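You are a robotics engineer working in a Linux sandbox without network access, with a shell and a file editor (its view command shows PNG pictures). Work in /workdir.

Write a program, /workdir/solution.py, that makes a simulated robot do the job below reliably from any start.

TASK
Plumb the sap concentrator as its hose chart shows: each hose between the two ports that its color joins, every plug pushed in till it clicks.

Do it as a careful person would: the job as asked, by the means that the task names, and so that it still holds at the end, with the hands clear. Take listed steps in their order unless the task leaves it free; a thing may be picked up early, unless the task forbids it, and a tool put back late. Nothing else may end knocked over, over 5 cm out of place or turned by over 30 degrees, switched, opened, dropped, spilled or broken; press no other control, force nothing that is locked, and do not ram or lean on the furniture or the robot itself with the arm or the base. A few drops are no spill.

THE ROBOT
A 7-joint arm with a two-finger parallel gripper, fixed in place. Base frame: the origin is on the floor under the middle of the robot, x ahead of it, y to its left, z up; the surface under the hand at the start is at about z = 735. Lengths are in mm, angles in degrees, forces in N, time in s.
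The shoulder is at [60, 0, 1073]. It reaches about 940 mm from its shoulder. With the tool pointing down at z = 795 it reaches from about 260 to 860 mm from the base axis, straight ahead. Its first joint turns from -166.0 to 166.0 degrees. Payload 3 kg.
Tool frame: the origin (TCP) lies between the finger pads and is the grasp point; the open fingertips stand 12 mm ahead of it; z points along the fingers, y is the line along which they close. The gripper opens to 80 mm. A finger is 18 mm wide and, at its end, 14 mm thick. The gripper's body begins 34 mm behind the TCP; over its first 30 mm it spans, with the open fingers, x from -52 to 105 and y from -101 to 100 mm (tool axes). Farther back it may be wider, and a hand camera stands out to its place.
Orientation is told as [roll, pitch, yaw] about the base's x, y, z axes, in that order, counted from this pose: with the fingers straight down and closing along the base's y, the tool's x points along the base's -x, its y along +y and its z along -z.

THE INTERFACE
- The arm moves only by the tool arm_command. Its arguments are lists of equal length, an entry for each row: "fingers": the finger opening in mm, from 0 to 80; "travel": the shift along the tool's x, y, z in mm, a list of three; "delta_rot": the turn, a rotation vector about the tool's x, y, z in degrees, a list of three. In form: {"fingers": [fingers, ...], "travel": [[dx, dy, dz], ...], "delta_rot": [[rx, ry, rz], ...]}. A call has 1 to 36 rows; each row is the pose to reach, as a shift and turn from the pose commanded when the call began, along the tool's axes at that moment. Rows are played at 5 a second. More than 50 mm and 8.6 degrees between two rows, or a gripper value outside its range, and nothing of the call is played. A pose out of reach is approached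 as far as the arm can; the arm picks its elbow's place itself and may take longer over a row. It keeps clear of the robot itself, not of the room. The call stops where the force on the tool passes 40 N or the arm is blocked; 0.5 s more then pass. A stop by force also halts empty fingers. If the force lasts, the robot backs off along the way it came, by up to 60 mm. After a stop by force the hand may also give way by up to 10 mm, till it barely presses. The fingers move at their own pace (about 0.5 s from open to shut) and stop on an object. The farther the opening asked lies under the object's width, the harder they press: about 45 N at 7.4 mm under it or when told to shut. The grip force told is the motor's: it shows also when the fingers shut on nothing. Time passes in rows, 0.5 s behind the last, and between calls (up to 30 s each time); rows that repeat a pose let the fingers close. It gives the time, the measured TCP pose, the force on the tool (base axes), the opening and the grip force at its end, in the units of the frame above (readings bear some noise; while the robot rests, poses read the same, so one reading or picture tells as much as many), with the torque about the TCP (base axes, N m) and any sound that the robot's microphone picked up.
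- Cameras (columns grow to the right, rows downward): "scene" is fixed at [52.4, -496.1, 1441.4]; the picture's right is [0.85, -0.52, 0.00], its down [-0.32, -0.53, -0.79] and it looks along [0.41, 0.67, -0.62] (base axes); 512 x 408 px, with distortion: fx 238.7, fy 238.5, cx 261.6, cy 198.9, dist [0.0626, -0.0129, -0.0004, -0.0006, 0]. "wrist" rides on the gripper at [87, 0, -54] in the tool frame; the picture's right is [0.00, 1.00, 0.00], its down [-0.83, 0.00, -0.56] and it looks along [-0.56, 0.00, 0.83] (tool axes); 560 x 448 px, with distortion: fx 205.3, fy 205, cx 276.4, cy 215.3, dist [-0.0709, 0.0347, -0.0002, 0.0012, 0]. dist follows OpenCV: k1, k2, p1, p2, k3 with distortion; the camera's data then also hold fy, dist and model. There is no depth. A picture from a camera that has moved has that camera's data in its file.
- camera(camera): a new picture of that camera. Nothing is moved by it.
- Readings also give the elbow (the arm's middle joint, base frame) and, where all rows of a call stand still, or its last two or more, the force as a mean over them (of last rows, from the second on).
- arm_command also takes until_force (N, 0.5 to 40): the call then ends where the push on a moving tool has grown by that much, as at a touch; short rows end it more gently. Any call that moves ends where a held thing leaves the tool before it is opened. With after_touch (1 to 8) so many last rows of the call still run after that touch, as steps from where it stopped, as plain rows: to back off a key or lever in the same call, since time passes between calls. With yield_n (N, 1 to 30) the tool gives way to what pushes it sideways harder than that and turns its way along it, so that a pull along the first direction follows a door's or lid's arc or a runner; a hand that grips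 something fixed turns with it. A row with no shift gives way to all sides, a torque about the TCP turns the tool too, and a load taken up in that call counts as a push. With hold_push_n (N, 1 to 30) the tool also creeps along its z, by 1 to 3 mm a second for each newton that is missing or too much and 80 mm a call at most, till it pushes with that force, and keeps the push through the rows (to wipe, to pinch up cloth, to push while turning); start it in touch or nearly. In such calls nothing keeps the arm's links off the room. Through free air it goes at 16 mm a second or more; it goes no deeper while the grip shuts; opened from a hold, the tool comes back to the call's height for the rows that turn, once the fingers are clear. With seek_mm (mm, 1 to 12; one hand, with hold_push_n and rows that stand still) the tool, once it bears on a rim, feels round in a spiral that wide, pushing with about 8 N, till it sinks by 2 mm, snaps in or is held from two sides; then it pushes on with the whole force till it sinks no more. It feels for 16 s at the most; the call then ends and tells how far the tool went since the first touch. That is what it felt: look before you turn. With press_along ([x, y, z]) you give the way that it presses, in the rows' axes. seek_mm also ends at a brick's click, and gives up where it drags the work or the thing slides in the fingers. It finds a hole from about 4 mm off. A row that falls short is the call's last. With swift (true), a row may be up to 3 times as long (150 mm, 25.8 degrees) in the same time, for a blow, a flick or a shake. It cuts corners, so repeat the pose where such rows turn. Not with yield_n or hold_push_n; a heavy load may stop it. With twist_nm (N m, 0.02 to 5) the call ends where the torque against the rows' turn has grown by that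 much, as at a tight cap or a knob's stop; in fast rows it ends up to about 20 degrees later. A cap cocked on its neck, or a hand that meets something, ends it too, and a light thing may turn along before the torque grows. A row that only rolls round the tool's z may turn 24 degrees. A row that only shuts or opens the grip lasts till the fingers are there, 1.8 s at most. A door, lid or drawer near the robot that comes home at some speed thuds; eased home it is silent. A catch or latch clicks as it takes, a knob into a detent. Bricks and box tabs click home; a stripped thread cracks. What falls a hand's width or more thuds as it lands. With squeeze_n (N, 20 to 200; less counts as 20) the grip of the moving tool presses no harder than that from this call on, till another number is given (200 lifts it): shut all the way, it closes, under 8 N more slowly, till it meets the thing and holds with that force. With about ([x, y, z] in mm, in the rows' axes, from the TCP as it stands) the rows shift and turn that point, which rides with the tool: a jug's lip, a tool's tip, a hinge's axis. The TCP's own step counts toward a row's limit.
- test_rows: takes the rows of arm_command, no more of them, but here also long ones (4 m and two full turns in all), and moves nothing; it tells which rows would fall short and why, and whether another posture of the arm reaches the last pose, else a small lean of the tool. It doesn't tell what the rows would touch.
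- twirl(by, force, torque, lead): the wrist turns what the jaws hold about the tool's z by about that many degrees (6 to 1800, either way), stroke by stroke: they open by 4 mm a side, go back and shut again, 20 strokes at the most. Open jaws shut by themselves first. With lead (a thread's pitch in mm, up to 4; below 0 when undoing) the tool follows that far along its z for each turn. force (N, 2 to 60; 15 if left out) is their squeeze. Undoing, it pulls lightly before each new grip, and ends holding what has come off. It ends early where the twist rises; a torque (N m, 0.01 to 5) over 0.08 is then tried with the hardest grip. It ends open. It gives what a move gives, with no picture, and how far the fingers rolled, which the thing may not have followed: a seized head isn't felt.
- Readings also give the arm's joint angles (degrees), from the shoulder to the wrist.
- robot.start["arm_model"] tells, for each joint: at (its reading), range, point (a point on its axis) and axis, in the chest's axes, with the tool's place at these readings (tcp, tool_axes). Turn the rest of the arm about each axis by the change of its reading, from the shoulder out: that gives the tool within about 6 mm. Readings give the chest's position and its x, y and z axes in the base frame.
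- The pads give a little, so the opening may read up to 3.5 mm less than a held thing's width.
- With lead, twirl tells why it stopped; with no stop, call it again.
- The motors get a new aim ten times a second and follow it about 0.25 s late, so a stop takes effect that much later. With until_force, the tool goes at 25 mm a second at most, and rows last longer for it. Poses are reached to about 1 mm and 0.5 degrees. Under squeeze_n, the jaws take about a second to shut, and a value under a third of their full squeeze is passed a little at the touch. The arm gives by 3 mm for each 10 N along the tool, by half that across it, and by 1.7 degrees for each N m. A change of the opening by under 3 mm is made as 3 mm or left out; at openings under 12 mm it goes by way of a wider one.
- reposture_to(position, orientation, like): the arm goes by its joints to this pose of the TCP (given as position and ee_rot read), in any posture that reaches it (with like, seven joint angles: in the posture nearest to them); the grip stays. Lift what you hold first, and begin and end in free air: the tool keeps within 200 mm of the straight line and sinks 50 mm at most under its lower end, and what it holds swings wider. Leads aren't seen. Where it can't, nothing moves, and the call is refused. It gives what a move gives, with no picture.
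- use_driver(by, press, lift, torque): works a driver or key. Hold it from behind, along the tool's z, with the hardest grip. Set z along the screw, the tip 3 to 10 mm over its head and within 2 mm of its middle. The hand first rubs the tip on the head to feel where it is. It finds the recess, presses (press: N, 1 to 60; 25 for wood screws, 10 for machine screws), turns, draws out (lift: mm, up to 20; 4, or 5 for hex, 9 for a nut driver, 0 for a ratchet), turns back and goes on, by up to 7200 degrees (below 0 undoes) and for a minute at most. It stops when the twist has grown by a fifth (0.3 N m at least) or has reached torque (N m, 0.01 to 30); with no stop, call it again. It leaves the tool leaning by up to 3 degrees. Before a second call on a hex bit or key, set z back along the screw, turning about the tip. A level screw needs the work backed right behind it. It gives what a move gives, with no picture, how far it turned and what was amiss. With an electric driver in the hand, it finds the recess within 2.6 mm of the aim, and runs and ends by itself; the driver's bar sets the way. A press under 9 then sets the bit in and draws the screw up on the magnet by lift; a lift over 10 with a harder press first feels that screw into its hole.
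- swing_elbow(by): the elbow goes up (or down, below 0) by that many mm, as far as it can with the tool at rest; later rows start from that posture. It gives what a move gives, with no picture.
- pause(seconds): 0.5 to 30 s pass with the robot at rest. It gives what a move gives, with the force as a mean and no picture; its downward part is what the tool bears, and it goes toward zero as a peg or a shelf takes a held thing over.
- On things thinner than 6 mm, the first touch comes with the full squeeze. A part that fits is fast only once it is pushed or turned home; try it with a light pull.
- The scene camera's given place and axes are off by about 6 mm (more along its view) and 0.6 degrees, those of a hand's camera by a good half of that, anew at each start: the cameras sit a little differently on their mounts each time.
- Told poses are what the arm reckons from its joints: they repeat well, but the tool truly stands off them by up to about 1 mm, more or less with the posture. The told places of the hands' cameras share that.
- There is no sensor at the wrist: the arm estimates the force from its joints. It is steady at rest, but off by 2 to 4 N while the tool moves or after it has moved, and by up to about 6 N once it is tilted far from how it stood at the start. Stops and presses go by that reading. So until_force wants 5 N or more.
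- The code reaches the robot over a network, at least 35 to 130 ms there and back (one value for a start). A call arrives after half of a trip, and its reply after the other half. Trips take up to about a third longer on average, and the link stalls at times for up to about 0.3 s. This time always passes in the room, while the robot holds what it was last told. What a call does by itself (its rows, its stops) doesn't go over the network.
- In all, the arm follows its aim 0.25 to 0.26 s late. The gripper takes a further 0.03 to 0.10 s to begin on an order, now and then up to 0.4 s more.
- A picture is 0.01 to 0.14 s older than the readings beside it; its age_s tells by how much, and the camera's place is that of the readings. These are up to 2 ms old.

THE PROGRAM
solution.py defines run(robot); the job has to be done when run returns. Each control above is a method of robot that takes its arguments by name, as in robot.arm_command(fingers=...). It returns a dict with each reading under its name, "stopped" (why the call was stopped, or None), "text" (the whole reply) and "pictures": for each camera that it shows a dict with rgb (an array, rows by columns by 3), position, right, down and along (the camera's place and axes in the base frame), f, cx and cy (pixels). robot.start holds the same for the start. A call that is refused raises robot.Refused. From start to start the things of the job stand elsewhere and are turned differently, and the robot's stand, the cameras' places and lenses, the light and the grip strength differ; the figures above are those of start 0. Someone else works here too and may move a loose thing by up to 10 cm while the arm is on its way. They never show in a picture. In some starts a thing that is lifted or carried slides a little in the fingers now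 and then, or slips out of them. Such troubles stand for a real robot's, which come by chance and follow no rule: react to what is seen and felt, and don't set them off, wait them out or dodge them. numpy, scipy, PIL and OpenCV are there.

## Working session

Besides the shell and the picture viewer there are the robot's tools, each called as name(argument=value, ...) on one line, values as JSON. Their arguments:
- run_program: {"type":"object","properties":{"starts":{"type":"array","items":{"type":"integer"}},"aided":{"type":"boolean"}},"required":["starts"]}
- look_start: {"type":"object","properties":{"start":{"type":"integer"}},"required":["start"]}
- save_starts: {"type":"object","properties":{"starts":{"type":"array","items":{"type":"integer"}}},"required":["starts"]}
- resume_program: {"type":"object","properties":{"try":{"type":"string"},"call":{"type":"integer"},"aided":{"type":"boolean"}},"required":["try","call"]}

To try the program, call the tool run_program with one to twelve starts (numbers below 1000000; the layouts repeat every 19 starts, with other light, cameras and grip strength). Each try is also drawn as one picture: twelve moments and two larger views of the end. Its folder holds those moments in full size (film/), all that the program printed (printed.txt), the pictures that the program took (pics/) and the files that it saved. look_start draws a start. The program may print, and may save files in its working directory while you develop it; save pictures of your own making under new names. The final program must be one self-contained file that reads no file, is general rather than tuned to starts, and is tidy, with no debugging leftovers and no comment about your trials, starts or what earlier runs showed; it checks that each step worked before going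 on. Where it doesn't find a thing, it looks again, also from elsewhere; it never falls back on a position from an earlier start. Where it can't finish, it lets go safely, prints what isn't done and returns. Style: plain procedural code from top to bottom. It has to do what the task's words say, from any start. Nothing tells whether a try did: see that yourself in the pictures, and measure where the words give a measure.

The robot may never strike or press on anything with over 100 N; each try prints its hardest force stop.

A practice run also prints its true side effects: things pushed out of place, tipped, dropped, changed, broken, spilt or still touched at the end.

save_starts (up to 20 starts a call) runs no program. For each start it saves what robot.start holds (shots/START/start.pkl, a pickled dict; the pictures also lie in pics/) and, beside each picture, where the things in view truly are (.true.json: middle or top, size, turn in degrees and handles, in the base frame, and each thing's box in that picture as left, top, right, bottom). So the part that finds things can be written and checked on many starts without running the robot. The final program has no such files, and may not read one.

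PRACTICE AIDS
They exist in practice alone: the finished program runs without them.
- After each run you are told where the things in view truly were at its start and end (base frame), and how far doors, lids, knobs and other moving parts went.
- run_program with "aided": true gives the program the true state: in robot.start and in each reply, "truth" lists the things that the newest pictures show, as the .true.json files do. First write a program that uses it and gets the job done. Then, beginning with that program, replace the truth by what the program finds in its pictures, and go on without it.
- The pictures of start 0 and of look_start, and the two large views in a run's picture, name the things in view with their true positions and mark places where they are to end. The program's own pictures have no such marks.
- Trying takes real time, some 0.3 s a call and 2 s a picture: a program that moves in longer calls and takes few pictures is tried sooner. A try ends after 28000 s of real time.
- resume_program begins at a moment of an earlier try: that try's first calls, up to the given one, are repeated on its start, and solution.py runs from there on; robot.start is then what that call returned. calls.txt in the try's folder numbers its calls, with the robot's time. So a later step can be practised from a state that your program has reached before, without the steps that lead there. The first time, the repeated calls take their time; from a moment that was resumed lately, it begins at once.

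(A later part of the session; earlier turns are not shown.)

run_program(starts=[77,10,47,266,254,209], aided=true)

```text
start 77: the program ran to its end; ended at 444 s after 278 calls; force stops 0; side effects: none; picture: runs/044_start77/film.png
truly, at the start (base frame, mm): white hose middle [238.0, 668.0, 785.0]; white hose plug middle [152.0, 734.0, 743.0], turned -85.0 degrees; white hose plug middle [283.0, 583.0, 766.0], turned -32.0 degrees; yellow hose middle [407.0, 574.0, 751.0]; yellow hose plug middle [324.0, 542.0, 766.0], turned -45.0 degrees; yellow hose plug middle [375.0, 491.0, 766.0], turned -45.0 degrees; green hose middle [498.0, 484.0, 751.0]; green hose plug middle [414.0, 451.0, 766.0], turned -45.0 degrees; green hose plug middle [465.0, 400.0, 766.0], turned -45.0 degrees; blue hose middle [588.0, 393.0, 751.0]; blue hose plug middle [505.0, 361.0, 766.0], turned -45.0 degrees; blue hose plug middle [556.0, 310.0, 766.0], turned -45.0 degrees; red hose middle [679.0, 303.0, 751.0]; red hose plug middle [595.0, 270.0, 766.0], turned -45.0 degrees; red hose plug middle [646.0, 219.0, 766.0], turned -45.0 degrees
truly, at the end (base frame, mm): white hose middle [249.0, 453.0, 793.0]; white hose plug middle [208.0, 559.0, 766.0], turned -174.0 degrees; white hose plug middle [289.0, 477.0, 766.0], turned -178.0 degrees; yellow hose middle [372.0, 511.0, 770.0]; yellow hose plug middle [256.0, 520.0, 766.0], turned -83.0 degrees; yellow hose plug middle [338.0, 438.0, 766.0], turned -82.0 degrees; green hose middle [492.0, 390.0, 775.0]; green hose plug middle [376.0, 401.0, 766.0], turned -79.0 degrees; green hose plug middle [458.0, 318.0, 766.0], turned -83.0 degrees; blue hose middle [549.0, 326.0, 772.0]; blue hose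 plug middle [420.0, 356.0, 766.0], turned -84.0 degrees; blue hose plug middle [540.0, 236.0, 766.0], turned -82.0 degrees; red hose middle [615.0, 262.0, 769.0]; red hose plug middle [496.0, 279.0, 766.0], turned -99.0 degrees; red hose plug middle [582.0, 194.0, 766.0], turned -83.0 degrees; hose rest middle [436.0, 420.0, 748.0], turned -45.0 degrees
79 pick blue s0.70 yaw -54 h8 
87 held s0.59 [ 6.2  1.5 -0. ] p-1 z21 true [-2.  0.  7.] t3 
90 missed t=147.0 uvh=[36.   4.  48.3] w=15.8 F=[0.7, 0.3, 2.2] stopped in row 3: the force on the t
95 held s0.81 [ 0.3  0.9 -0. ] p-5 z28 true [-3. -0.  0.] t2 
204 loose white s0.68 uvh [-423.   81.  -17.] tilt 88 top 59 barb -32 el 15 
204 plan 176 pinch 76 slant 88 [4. 0. 8.] 24.0 wall (-369, 80, -6, 0) 
222 held s0.72 [ 2.   0.6 -0. ] p1 z33 true [ 1. -0.  0.] t0 
All ten plugs have clicked into their ports.

start 10: the program ran to its end; ended at 446 s after 266 calls; force stops 0; side effects: none; picture: runs/044_start10/film.png
truly, at the start (base frame, mm): white hose middle [329.0, 687.0, 751.0]; white hose plug middle [244.0, 662.0, 766.0], turned -44.0 degrees; white hose plug middle [296.0, 612.0, 766.0], turned -44.0 degrees; yellow hose middle [420.0, 596.0, 751.0]; yellow hose plug middle [336.0, 573.0, 766.0], turned -44.0 degrees; yellow hose plug middle [387.0, 522.0, 766.0], turned -45.0 degrees; green hose middle [511.0, 507.0, 751.0]; green hose plug middle [427.0, 483.0, 766.0], turned -44.0 degrees; green hose plug middle [478.0, 432.0, 766.0], turned -45.0 degrees; blue hose middle [602.0, 417.0, 750.0]; blue hose plug middle [518.0, 393.0, 766.0], turned -44.0 degrees; blue hose plug middle [570.0, 343.0, 766.0], turned -45.0 degrees; red hose middle [693.0, 327.0, 751.0]; red hose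 plug middle [609.0, 304.0, 766.0], turned -44.0 degrees; red hose plug middle [661.0, 253.0, 766.0], turned -45.0 degrees; hose rest middle [449.0, 454.0, 748.0], turned -44.0 degrees
truly, at the end (base frame, mm): white hose middle [255.0, 606.0, 768.0]; white hose plug middle [208.0, 568.0, 766.0], turned -5.0 degrees; white hose plug middle [289.0, 486.0, 766.0], turned 5.0 degrees; yellow hose middle [320.0, 556.0, 774.0]; yellow hose plug middle [252.0, 524.0, 766.0], turned -7.0 degrees; yellow hose plug middle [333.0, 442.0, 766.0], turned -7.0 degrees; green hose middle [442.0, 436.0, 771.0]; green hose plug middle [372.0, 404.0, 766.0], turned -7.0 degrees; green hose plug middle [454.0, 322.0, 766.0], turned -7.0 degrees; blue hose middle [505.0, 366.0, 771.0]; blue hose plug middle [415.0, 360.0, 766.0], turned -5.0 degrees; blue hose plug middle [536.0, 240.0, 766.0], turned -7.0 degrees; red hose middle [614.0, 258.0, 764.0]; red hose plug middle [496.0, 280.0, 766.0], turned -83.0 degrees; red hose plug middle [581.0, 196.0, 767.0], turned -46.0 degrees; hose rest middle [442.0, 447.0, 748.0], turned -45.0 degrees
65 pick yellow s0.51 yaw 3 h8 
74 held s0.65 [ 5.3  0.5 -0. ] p-0 z21 true [-2. -1.  9.] t2 
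77 missed t=127.6 uvh=[-88.3   4.9  49.5] w=15.7 F=[1.6, 0.8, 2.5] stopped in row 3: the force on th
82 held s0.63 [-1.4  0.5 -0. ] p2 z29 true [-1. -1. -0.] t2 
183 pick blue s0.75 yaw 75 h7 
190 held s0.55 [ 5.9  0.7 -0.1] p-6 z21 true [-1. -1.  7.] t4 
192 missed t=323.4 uvh=[197.8   4.6  48.1] w=15.8 F=[1.4, -0.1, 1.9] stopped in row 3: the force on t
197 held s0.70 [ 0.   0.9 -0.1] p-7 z28 true [-2. -1.  0.] t3 
All ten plugs have clicked into their ports.

start 47: the program ran to its end; ended at 378 s after 232 calls; force stops 0; side effects: none; picture: runs/044_start47/film.png
truly, at the start (base frame, mm): white hose middle [359.0, 568.0, 751.0]; white hose plug middle [279.0, 529.0, 766.0], turned -40.0 degrees; white hose plug middle [334.0, 482.0, 766.0], turned -41.0 degrees; yellow hose middle [457.0, 481.0, 751.0]; yellow hose plug middle [376.0, 446.0, 766.0], turned -41.0 degrees; yellow hose plug middle [431.0, 399.0, 766.0], turned -41.0 degrees; green hose middle [552.0, 396.0, 751.0]; green hose plug middle [473.0, 363.0, 766.0], turned -41.0 degrees; green hose plug middle [528.0, 316.0, 766.0], turned -41.0 degrees; blue hose middle [646.0, 309.0, 750.0]; blue hose plug middle [571.0, 279.0, 766.0], turned -40.0 degrees; blue hose plug middle [625.0, 233.0, 766.0], turned -41.0 degrees; red hose middle [741.0, 223.0, 751.0]; red hose plug middle [668.0, 196.0, 766.0], turned -40.0 degrees; red hose plug middle [723.0, 149.0, 766.0], turned -41.0 degrees; hose rest middle [498.0, 336.0, 748.0], turned -41.0 degrees
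truly, at the end (base frame, mm): white hose middle [317.0, 496.0, 770.0]; white hose plug middle [243.0, 462.0, 766.0], turned -8.0 degrees; white hose plug middle [325.0, 380.0, 766.0], turned -7.0 degrees; yellow hose middle [356.0, 453.0, 772.0]; yellow hose plug middle [287.0, 418.0, 766.0], turned -7.0 degrees; yellow hose plug middle [369.0, 336.0, 766.0], turned -11.0 degrees; green hose middle [476.0, 331.0, 771.0]; green hose plug middle [407.0, 298.0, 766.0], turned -7.0 degrees; green hose plug middle [489.0, 216.0, 766.0], turned -7.0 degrees; blue hose middle [535.0, 261.0, 769.0]; blue hose plug middle [451.0, 254.0, 766.0], turned -7.0 degrees; blue hose plug middle [571.0, 134.0, 766.0], turned -7.0 degrees; red hose middle [640.0, 163.0, 767.0]; red hose plug middle [532.0, 173.0, 766.0], turned -91.0 degrees; red hose plug middle [616.0, 90.0, 766.0], turned -44.0 degrees; hose rest middle [497.0, 336.0, 748.0], turned -41.0 degrees
All ten plugs have clicked into their ports.

start 266: the program ran to its end; ended at 380 s after 244 calls; force stops 0; side effects: none; picture: runs/044_start266/film.png
truly, at the start (base frame, mm): white hose middle [353.0, 646.0, 751.0]; white hose plug middle [268.0, 616.0, 766.0], turned -46.0 degrees; white hose plug middle [318.0, 563.0, 766.0], turned -48.0 degrees; yellow hose middle [441.0, 553.0, 751.0]; yellow hose plug middle [357.0, 523.0, 766.0], turned -47.0 degrees; yellow hose plug middle [406.0, 471.0, 766.0], turned -47.0 degrees; green hose middle [529.0, 460.0, 751.0]; green hose plug middle [445.0, 430.0, 766.0], turned -47.0 degrees; green hose plug middle [494.0, 378.0, 766.0], turned -47.0 degrees; blue hose middle [617.0, 367.0, 751.0]; blue hose plug middle [533.0, 337.0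, 766.0], turned -47.0 degrees; blue hose plug middle [582.0, 285.0, 766.0], turned -47.0 degrees; red hose middle [705.0, 274.0, 751.0]; red hose plug middle [621.0, 244.0, 766.0], turned -47.0 degrees; red hose plug middle [670.0, 192.0, 766.0], turned -47.0 degrees; hose rest middle [466.0, 401.0, 748.0], turned -47.0 degrees
truly, at the end (base frame, mm): white hose middle [308.0, 569.0, 770.0]; white hose plug middle [243.0, 533.0, 766.0], turned -7.0 degrees; white hose plug middle [324.0, 451.0, 766.0], turned 9.0 degrees; yellow hose middle [355.0, 525.0, 773.0]; yellow hose plug middle [287.0, 489.0, 766.0], turned -7.0 degrees; yellow hose plug middle [369.0, 407.0, 766.0], turned -7.0 degrees; green hose middle [479.0, 404.0, 770.0]; green hose plug middle [407.0, 369.0, 766.0], turned -8.0 degrees; green hose plug middle [489.0, 287.0, 766.0], turned -7.0 degrees; blue hose middle [541.0, 334.0, 773.0]; blue hose plug middle [451.0, 325.0, 766.0], turned -8.0 degrees; blue hose plug middle [571.0, 205.0, 766.0], turned -7.0 degrees; red hose middle [638.0, 258.0, 767.0]; red hose plug middle [531.0, 246.0, 766.0], turned -63.0 degrees; red hose plug middle [617.0, 161.0, 766.0], turned -47.0 degrees; hose rest middle [459.0, 405.0, 748.0], turned -47.0 degrees
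68 held s0.44 [12.9  1.2 -0. ] p-0 z20 true [-1.  0. 16.] t0 
70 missed t=112.0 uvh=[-208.2   10.9   56.5] w=15.4 F=[-0.1, 0.4, 0.1] stopped in row 2: the force o
75 held s0.65 [ 1.6  1.4 -0. ] p-0 z36 true [-0. -0.  1.] t1 
All ten plugs have clicked into their ports.

start 254: the program ran to its end; ended at 388 s after 246 calls; force stops 0; side effects: none; picture: runs/044_start254/film.png
truly, at the start (base frame, mm): white hose middle [402.0, 754.0, 751.0]; white hose plug middle [320.0, 728.0, 766.0], turned -45.0 degrees; white hose plug middle [371.0, 676.0, 766.0], turned -46.0 degrees; yellow hose middle [492.0, 663.0, 751.0]; yellow hose plug middle [410.0, 636.0, 766.0], turned -45.0 degrees; yellow hose plug middle [460.0, 585.0, 766.0], turned -46.0 degrees; green hose middle [582.0, 572.0, 751.0]; green hose plug middle [500.0, 545.0, 766.0], turned -45.0 degrees; green hose plug middle [550.0, 494.0, 766.0], turned -46.0 degrees; blue hose middle [672.0, 481.0, 751.0]; blue hose plug middle [589.0, 454.0, 766.0], turned -45.0 degrees; blue hose plug middle [640.0, 402.0, 766.0], turned -46.0 degrees; red hose middle [762.0, 390.0, 751.0]; red hose plug middle [679.0, 362.0, 766.0], turned -45.0 degrees; red hose plug middle [729.0, 311.0, 766.0], turned -46.0 degrees; hose rest middle [521.0, 516.0, 748.0], turned -46.0 degrees
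truly, at the end (base frame, mm): white hose middle [331.0, 676.0, 768.0]; white hose plug middle [278.0, 639.0, 766.0], turned -6.0 degrees; white hose plug middle [360.0, 557.0, 766.0], turned -3.0 degrees; yellow hose middle [388.0, 629.0, 773.0]; yellow hose plug middle [322.0, 595.0, 766.0], turned -6.0 degrees; yellow hose plug middle [404.0, 513.0, 766.0], turned -7.0 degrees; green hose middle [513.0, 508.0, 771.0]; green hose plug middle [443.0, 475.0, 766.0], turned -8.0 degrees; green hose plug middle [525.0, 393.0, 766.0], turned -7.0 degrees; blue hose middle [573.0, 440.0, 772.0]; blue hose plug middle [486.0, 431.0, 766.0], turned -7.0 degrees; blue hose plug middle [607.0, 311.0, 766.0], turned -7.0 degrees; red hose middle [677.0, 355.0, 771.0]; red hose plug middle [567.0, 351.0, 766.0], turned -75.0 degrees; red hose plug middle [652.0, 267.0, 766.0], turned -47.0 degrees; hose rest middle [517.0, 514.0, 748.0], turned -45.0 degrees
All ten plugs have clicked into their ports.

start 209: the program ran to its end; ended at 382 s after 241 calls; force stops 0; side effects: none; picture: runs/044_start209/film.png
truly, at the start (base frame, mm): white hose middle [353.0, 646.0, 751.0]; white hose plug middle [268.0, 616.0, 766.0], turned -46.0 degrees; white hose plug middle [318.0, 563.0, 766.0], turned -48.0 degrees; yellow hose middle [441.0, 553.0, 751.0]; yellow hose plug middle [357.0, 523.0, 766.0], turned -47.0 degrees; yellow hose plug middle [406.0, 471.0, 766.0], turned -47.0 degrees; green hose middle [529.0, 460.0, 751.0]; green hose plug middle [445.0, 430.0, 766.0], turned -47.0 degrees; green hose plug middle [494.0, 378.0, 766.0], turned -47.0 degrees; blue hose middle [617.0, 367.0, 751.0]; blue hose plug middle [533.0, 337.0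, 766.0], turned -47.0 degrees; blue hose plug middle [582.0, 285.0, 766.0], turned -47.0 degrees; red hose middle [705.0, 274.0, 751.0]; red hose plug middle [621.0, 244.0, 766.0], turned -47.0 degrees; red hose plug middle [670.0, 192.0, 766.0], turned -47.0 degrees
truly, at the end (base frame, mm): white hose middle [310.0, 567.0, 770.0]; white hose plug middle [243.0, 533.0, 766.0], turned -7.0 degrees; white hose plug middle [324.0, 451.0, 766.0], turned 12.0 degrees; yellow hose middle [357.0, 524.0, 773.0]; yellow hose plug middle [287.0, 489.0, 766.0], turned -7.0 degrees; yellow hose plug middle [369.0, 407.0, 766.0], turned -7.0 degrees; green hose middle [481.0, 403.0, 770.0]; green hose plug middle [407.0, 369.0, 766.0], turned -7.0 degrees; green hose plug middle [489.0, 287.0, 766.0], turned -7.0 degrees; blue hose middle [542.0, 333.0, 773.0]; blue hose plug middle [451.0, 325.0, 766.0], turned -8.0 degrees; blue hose plug middle [571.0, 205.0, 766.0], turned -7.0 degrees; red hose middle [638.0, 258.0, 768.0]; red hose plug middle [531.0, 246.0, 766.0], turned -63.0 degrees; red hose plug middle [617.0, 161.0, 766.0], turned -47.0 degrees; hose rest middle [465.0, 402.0, 748.0], turned -47.0 degrees
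All ten plugs have clicked into their ports.
```

```bash
cd /workdir; ls work work/src work/bak; wc -l work/src/*
```

```text
work:
a1.py
a10.py
a11.py
a12.py
a13.py
a14.py
a15.py
a16.py
a17.py
a18.py
a2.py
a3.py
a4.py
a5.py
a6.py
a7.py
a8.py
a9.py
b1.py
b10.pkl
b10.py
b11.py
b12.py
b13.py
b14.py
b2.py
b3.py
b4.py
b5.py
b6.py
b7.py
b8.py
b9.py
bak
base.py
cal.pkl
cal0.pkl
calls.py
debug.py
dev.py
draw.py
e1.py
e10.py
e11.py
e12.py
e13.py
e14.py
e15.py
e16.py
e17.py
e2.py
e3.py
e4.py
e5.py
e6.py
e7.py
e8.py
e9.py
ed.py
ends.py
exp.py
exp2.py
final.py
g.png
g2.png
gains0.pkl
gains1.pkl
geo.py
grid.py
held.pkl
lie.pkl
logs.py
loose.pkl
m0.png
m12.png
m16.png
m4.png
m8.png
mk.sh
mkcal.py
mkheld.py
mklie.py
mkloose.py
mkover.py
mkpicks.py
mont.py
over.pkl
p1.py
p2.py
picks.pkl
res.py
sheet.py
shots.py
src
surveys.pkl
track.py
truth0.pkl
v1.py
wind.py
x1.py
x2.py
x3.py
x4.py
x5.py
x6.py
x7.py
x8.py

work/bak:
final_035.py
src_021
src_027
src_028
src_031
src_032
src_035
src_ctx5a

work/src:
00_head.py
10_motion.py
20_camera.py
30_panel.py
40_plugs.py
50_survey.py
60_hand.py
70_loose.py
80_job.py
   60 work/src/00_head.py
  108 work/src/10_motion.py
   65 work/src/20_camera.py
  113 work/src/30_panel.py
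  178 work/src/40_plugs.py
   75 work/src/50_survey.py
  274 work/src/60_hand.py
  227 work/src/70_loose.py
  158 work/src/80_job.py
 1258 total
```

```bash
cd /workdir/work; cp -r src bak/src_044; cat src/00_head.py src/10_motion.py src/20_camera.py src/30_panel.py
```

```text
"""Plumb the sap concentrator as its hose chart shows.

Lengths are in mm, angles in degrees, forces in N. In the panel's frame u runs along the
row of ports as the chart is read, and v leads away from the robot, toward the chart.
"""
from itertools import product
from types import SimpleNamespace

import cv2
import numpy as np
from scipy.ndimage import gaussian_filter1d
from scipy.optimize import least_squares
from scipy.spatial.transform import Rotation

UP = np.array([0.0, 0.0, 1.0])
TOOL_DOWN = np.diag([-1.0, 1.0, -1.0])

TABLE_Z = 735.0
PANEL_HEIGHT = 26.0
PORT_U = np.array([-263, -201, -147, -85, -31, 31, 85, 139, 201, 263], float)
RING_RADII = (4.8, 10.0)
LABEL_V = -55.0
WHITE_LEVEL = 215.0
CHART_ROW = (460.0, 210.0)
CHART_LEAN = 15.0
COLOURS = ("white", "yellow", "green", "blue", "red")
REST_SIZE = (624.0, 36.0)
SLOT_U = np.array([-292, -220, -164, -92, -36, 36, 92, 164, 220, 292], float)

# A plug's frame has its origin at the foot of the body, z up the body and y along the hose barb.
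# Each part is a cylinder: start, end, radius and how its ends look.
PLUG_BODY = (np.array([0.0, 0.0, 0.0]), np.array([0.0, 0.0, 30.0]), 8.5, "flat")
PLUG_BARB = (np.array([0.0, 9.0, 12.0]), np.array([0.0, 25.0, 12.0]), 4.0, "hidden")
HOSE_END = (np.array([0.0, 25.0, 12.0]), np.array([0.0, 41.0, 12.0]), 3.6, "hidden")
PLUG_PIN = (np.array([0.0, 0.0, 0.0]), np.array([0.0, 0.0, -16.3]), 3.7, "round")
PIN_LENGTH = 20.0
HOSE_LENGTH = 320.0
# What shows of a plug between the fingers.
HELD_BODY = (np.array([0.0, 0.0, 0.5]), np.array([0.0, 0.0, 28.7]), 8.1, "flat")
HELD_PIN = (np.array([0.0, 0.0, -7.0]), np.array([0.0, 0.0, -15.5]), 3.4, "round")

# How the tool stands to an upright plug: camera opposite the barb, fingers on the flats beside it.
HOLD = np.array([[0.0, -1.0, 0.0], [-1.0, 0.0, 0.0], [0.0, 0.0, -1.0]])
GRIP_HEIGHT = 21.0
TRAVEL_HEIGHT = 85.0
OPENING = 31.0
AJAR = 21.0
WRIST_LIMIT = 158.0
# Hoses leave their ports slanting this much toward the slots already emptied, off the plugs still to be taken.
HOSE_SLANT = 38.0
# The line along the panel's top where a loose plug is easiest to take.
LANDING_V = -22.0

# Poses from which the work area is looked over: u, v, height above the panel, yaw and pitch.
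LOOKOUTS = ((0, 65, 240, 0, 25), (310, 80, 160, 0, 12), (140, 40, 100, -40, 0),
            (0, 70, 100, 0, 0), (-140, 40, 100, 40, 0), (-310, 80, 160, 0, 12))
CHART_VIEWS = ((0, 20, 420, 0, -20), (0, 60, 400, 0, -25), (-90, 20, 420, -12, -20), (90, 20, 420, 12, -20))
# Upright faces that a plug can be righted against: u, v, the height of their top edge and the bearing into them.
WALLS = ([(u, -68, 0, 90) for u in range(-270, 271, 30)]
         + [(side * 369, v, -6, 90 + side * 90) for side in (-1, 1) for v in range(-10, 171, 30)])
# ---------------------------------------------------------------- moving

def unit(vector):
    return vector / max(np.linalg.norm(vector), 1e-9)


def heading(degrees):
    return np.array([np.cos(np.radians(degrees)), np.sin(np.radians(degrees)), 0.0])


def bearing(vector):
    return np.degrees(np.arctan2(vector[1], vector[0]))


def wrap(degrees):
    return (degrees + 180.0) % 360.0 - 180.0


def turn(vector):
    return Rotation.from_rotvec(vector, degrees=True).as_matrix()


def turn_between(axes, other):
    return Rotation.from_matrix(axes.T @ other).as_rotvec(degrees=True)


def tool_axes(yaw, pitch=0.0, roll=0.0):
    return Rotation.from_euler("xyz", [roll, pitch, yaw], degrees=True).as_matrix() @ TOOL_DOWN


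def wrist_angle(place, axes):
    """About how far the arm's last joint stands from the middle of its range at a pose."""
    return wrap(bearing(place) - bearing(-axes[:, 0]) + 45)


def yaw_change(pose, other):
    return wrap(bearing(other[0]) - bearing(pose[0])) + wrist_angle(*pose) - wrist_angle(*other)


def take_reading(job, reply):
    job.reply = reply
    job.clicked = job.clicked or "snap" in str(reply.get("heard"))
    job.at = np.array(reply["position"], float)
    job.axes = tool_axes(*reply["ee_rot"][::-1])


def reset_aim(job):
    job.aim, job.aim_axes = job.at.copy(), job.axes.copy()


def follow(job, poses, **options):
    """Play a list of poses (place, axes) as rows. Returns False if the arm was stopped or fell short."""
    for first in range(0, len(poses), 36):
        rows = poses[first:first + 36]
        try:
            take_reading(job, job.robot.arm_command(
                fingers=[job.fingers] * len(rows),
                travel=[(job.aim_axes.T @ (place - job.aim)).tolist() for place, _ in rows],
                delta_rot=[turn_between(job.aim_axes, axes).tolist() for _, axes in rows], **options))
        except job.robot.Refused:
            job.note("REFUSED", True)
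            return False
        if job.reply["stopped"] or "out of reach" in job.reply["text"]:
            reset_aim(job)
            return False
        job.aim, job.aim_axes = rows[-1]
    return True


def straight(job, to, axes, step):
    shift, spin = to - job.aim, turn_between(job.aim_axes, axes)
    count = int(max(1, np.ceil(np.linalg.norm(shift) / step), np.ceil(np.linalg.norm(spin) / 7.5)))
    return [(job.aim + shift * part, job.aim_axes @ turn(spin * part)) for part in np.arange(1, count + 1) / count]


def move(job, to=None, axes=None, fingers=None, step=40.0, within=2.0, **options):
    """Go straight to a pose and trim what the reading is off by. Returns False if that failed."""
    to = job.aim if to is None else np.asarray(to, float)
    axes = job.aim_axes if axes is None else axes
    job.fingers = job.fingers if fingers is None else float(fingers)
    for _ in range(3):
        if not follow(job, straight(job, to, axes, step) + [(to, axes)], **options):
            return False
        twist = np.linalg.norm(turn_between(job.axes, axes))
        if np.linalg.norm(job.at - to) <= within and twist <= max(within / 3, 0.4):
            break
        reset_aim(job)
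    return True


def stand(job, rows, fingers=None, **options):
    """Rows that stay in place: to work the fingers, or to push by force."""
    job.fingers = job.fingers if fingers is None else float(fingers)
    follow(job, [(job.aim, job.aim_axes)] * rows, **options)
    if "hold_push_n" in options:
        reset_aim(job)


def repose(job, u, v, level, yaw, pitch):
    """Go to a pose over the panel with the elbow up, whatever posture the arm has drifted into."""
    to, yaw = on_panel(job.panel, u, v, level), job.panel.yaw + 90 + yaw
    like = [bearing(to), 10, 0, 120, 0, 50 + pitch, wrap(bearing(to) - yaw)]
    try:
        take_reading(job, job.robot.reposture_to(position=to.tolist(), orientation=[0, pitch, wrap(yaw)], like=like))
        reset_aim(job)
    except job.robot.Refused:
        move(job, to, tool_axes(yaw, pitch))

# ---------------------------------------------------------------- cameras

def view_of(picture, mount=np.zeros(6), gains=np.ones(3)):
    """A picture with its camera's pose, corrected for the mount's shift and turn and for cast and exposure."""
    told = np.array([picture["right"], picture["down"], picture["along"]], float)
    rgb = np.rint(np.minimum(picture["rgb"] * gains, 255)).astype(np.uint8)
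    return SimpleNamespace(
        picture=picture, rgb=rgb, layers={}, place=np.array(picture["position"]) + mount[:3] @ told,
        axes=turn(mount[3:]) @ told, dist=np.array(picture["dist"], float),
        focal=np.array([picture["f"], picture["fy"]]), middle=np.array([picture["cx"], picture["cy"]]))


def rough_view(picture):
    """A view for the time before the camera is calibrated, brightened if it is dark."""
    return view_of(picture, gains=max(1.0, WHITE_LEVEL / max(np.percentile(picture["rgb"], 98), 30)))


def look(job):
    return view_of(job.robot.camera(camera="wrist")["pictures"]["wrist"], job.mount, job.gains)


def project(view, points):
    local = (np.asarray(points, float) - view.place) @ view.axes.T
    depth = np.maximum(local[..., 2], 1e-3)
    x, y = local[..., 0] / depth, local[..., 1] / depth
    k1, k2, p1, p2, k3 = view.dist
    r2 = np.minimum(x * x + y * y, 4.0)
    gain = 1 + r2 * (k1 + r2 * (k2 + r2 * k3))
    flat = np.stack([x * gain + 2 * p1 * x * y + p2 * (r2 + 2 * x * x),
                     y * gain + 2 * p2 * x * y + p1 * (r2 + 2 * y * y)], -1)
    return np.where((r2 < 4.0)[..., None], flat * view.focal + view.middle, -1e4)


def in_sight(view, points):
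    """Whether points fall into the part of the hand camera's picture that the hand leaves free."""
    pixels = project(view, points)
    return ((pixels > 3) & (pixels < [view.rgb.shape[1] - 4, 0.62 * len(view.rgb)])).all(-1)


def pixels_per_mm(view):
    return view.focal[0] / (view.place[2] - TABLE_Z - PANEL_HEIGHT)


def plane_grid(origin, across, along, half_across, half_along, step):
    """Points on a plane: columns follow `across`, rows follow `along`."""
    columns = np.arange(-round(half_across / step), round(half_across / step) + 1) * step
    rows = np.arange(-round(half_along / step), round(half_along / step) + 1) * step
    return origin + columns[None, :, None] * across + rows[:, None, None] * along


def sample(view, grid, image=None):
    pixels = project(view, grid).astype(np.float32)
    return cv2.remap(view.rgb if image is None else image, pixels[..., 0], pixels[..., 1], cv2.INTER_LINEAR)


def colour_masks(rgb):
    hue, sat, val = np.moveaxis(cv2.cvtColor(rgb, cv2.COLOR_RGB2HSV).astype(int), -1, 0)
    hue, lit = 2 * hue, val > 50
    return {"red": lit & (sat > 130) & ((hue < 10) | (hue > 340)),
            "yellow": lit & (sat > 130) & (hue > 38) & (hue < 65),
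            "green": lit & (sat > 100) & (hue > 95) & (hue < 160),
            "blue": lit & (sat > 120) & (hue > 200) & (hue < 240),
            "panel": (sat > 30) & (val < 170) & (hue > 100) & (hue < 190)}


# ---------------------------------------------------------------- the port panel

def guess_panel(views, ruled_out):
    """Roughly where the port row is: a green strip within reach, with coloured hoses behind it."""
    step = 5.0
    grid = plane_grid((TABLE_Z + 20) * UP, heading(0), heading(90), 1000, 1000, step)
    size, mid = len(grid), len(grid) // 2
    aside, ahead = np.abs(grid[..., 0]), grid[..., 1]
    within_reach = (ahead > 250) & (aside < 400) & (np.hypot(aside + PORT_U[-1], ahead) < 800)
    maps = {}
    for view in views:
        for name, mask in colour_masks(sample(view, grid)).items():
            maps[name] = np.maximum(maps.get(name, 0), mask.astype(np.float32))
    best = (-1.0, None, None)
    for yaw in range(-180, 180, 4):
        matrix = cv2.getRotationMatrix2D((mid, mid), yaw, 1)
        turned = {name: cv2.warpAffine(mask, matrix, (size, size)) for name, mask in maps.items()}
        score = 2 * np.roll(cv2.blur(turned["panel"], (116, 12)), 4, 0)
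        for name, u in (("yellow", -128), ("green", 0), ("blue", 128), ("red", 256)):
            share = np.roll(cv2.blur(turned[name], (20, 24)), (-24, -round(u / step)), (0, 1))
            score += np.minimum(share / 0.1, 1) * (share < 0.6)
        places = grid[within_reach] @ turn(yaw * UP).T + (PANEL_HEIGHT - 20) * UP
        score = score[within_reach]
        for panel in ruled_out:
            score *= np.linalg.norm(places - panel.middle, axis=1) + 4 * abs(wrap(yaw - panel.yaw)) > 100
        if score.max() > best[0]:
            best = (score.max(), places[score.argmax()], float(yaw))
    return panel_at(*best[1:])


def panel_at(middle, yaw):
    u, v = heading(yaw), heading(yaw + 90)
    return SimpleNamespace(middle=middle, yaw=yaw, u=u, v=v, ports=middle + PORT_U[:, None] * u)


def on_panel(panel, u, v, height):
    return panel.middle + u * panel.u + v * panel.v + height * UP


def ring_match(view, grid, step):
    """How much each place of a level grid looks like a port's ring, with the places."""
    half = round(13 / step)
    radius = np.hypot(*np.mgrid[-half:half + 1, -half:half + 1]) * step
    ring = ((radius > RING_RADII[0]) & (radius < RING_RADII[1])).astype(np.float32)
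    grey = sample(view, grid, view.rgb.mean(2).astype(np.float32))
    match = cv2.matchTemplate(grey, cv2.GaussianBlur(ring, (0, 0), max(0.8, 0.7 / step)), cv2.TM_CCOEFF_NORMED)
    return np.nan_to_num(match), grid[half:-half, half:-half]


def find_port_row(view, guess):
    """The row of ten rings near a guess, or None."""
    step = 1.5
    match, places = ring_match(view, plane_grid(guess.middle, guess.u, guess.v, 440, 180, step), step)
    match = cv2.GaussianBlur(cv2.dilate(np.clip(match, 0, 1) ** 2, np.ones((3, 3))), (0, 0), 1)
    best = (0.0, None, None)
    for scale in np.arange(0.96, 1.041, 0.01):
        for skew in np.arange(-20, 20.1, 0.5):
            shifts = np.rint(scale * PORT_U[:, None] * heading(skew)[1::-1] / step).astype(int)
            score = sum(np.roll(match, tuple(-shift), (0, 1)) for shift in shifts) / len(shifts)
            if score.max() > best[0]:
                best = (score.max(), places[np.unravel_index(score.argmax(), score.shape)], guess.yaw + skew)
    return panel_at(*best[1:]) if best[0] > 0.3 else None


def peak_offset(before, peak, after):
    return (before - after) / (2 * min(before + after - 2 * peak, -1e-9))


def find_ring(view, near, reach):
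    """The middle of the ring within `reach` of a place, or None."""
    step = 0.5
    match, places = ring_match(view, plane_grid(near, heading(0), heading(90), 13 + reach, 13 + reach, step), step)
    row, column = np.unravel_index(match.argmax(), match.shape)
    if match.max() < 0.85 or min(row, column) == 0 or max(row, column) == len(match) - 1:
        return None
    return places[row, column] + step * np.array([peak_offset(*match[row, column - 1:column + 2]),
                                                  peak_offset(*match[row - 1:row + 2, column]), 0])


def calibrate(job, pictures):
    """Fit the panel's pose and the hand camera's mount to the rings seen from several sides."""
    fit = np.r_[job.mount, job.panel.middle, job.panel.yaw]
    for reach in (12, 4):
        seen = []
        for picture in pictures:
            view = view_of(picture, fit[:6])
            rings = {k: find_ring(view, port, reach) for k, port in enumerate(panel_at(fit[6:9], fit[9]).ports)}
            found = [k for k in rings if rings[k] is not None]
            if found:
                seen.append((picture, found, project(view, [rings[k] for k in found])))
        if len(seen) < 3:
            return False

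        def misfit(x):
            ports = panel_at(x[6:9], x[9]).ports
            errors = [(project(view_of(picture, x[:6]), ports[found]) - pixels).ravel()
                      for picture, found, pixels in seen]
            return np.concatenate(errors + [x[:3] / 10, x[3:6], [(x[8] - TABLE_Z - PANEL_HEIGHT) / 1.5]])

        result = least_squares(misfit, fit, loss="soft_l1", f_scale=0.4)
        fit = result.x
    job.mount, job.panel = fit[:6], panel_at(fit[6:9], fit[9])
    return len(result.fun) > 40 and np.median(np.abs(result.fun)) < 0.5


def white_balance(views, panel):
    """The gain for each colour channel that makes the panel's label strip white and bright."""
    strip = plane_grid(on_panel(panel, 0, LABEL_V, 0), panel.u, panel.v, PORT_U[-1], 9, 2.0)
    pixels = np.vstack([sample(view, strip)[in_sight(view, strip)] for view in views]).astype(float)
    pixels = pixels[pixels.max(1) < 245]
    white = np.median(pixels[pixels.sum(1) >= np.percentile(pixels.sum(1), 70)], 0)
    return max(white.max(), WHITE_LEVEL) / np.maximum(white, 30)
```

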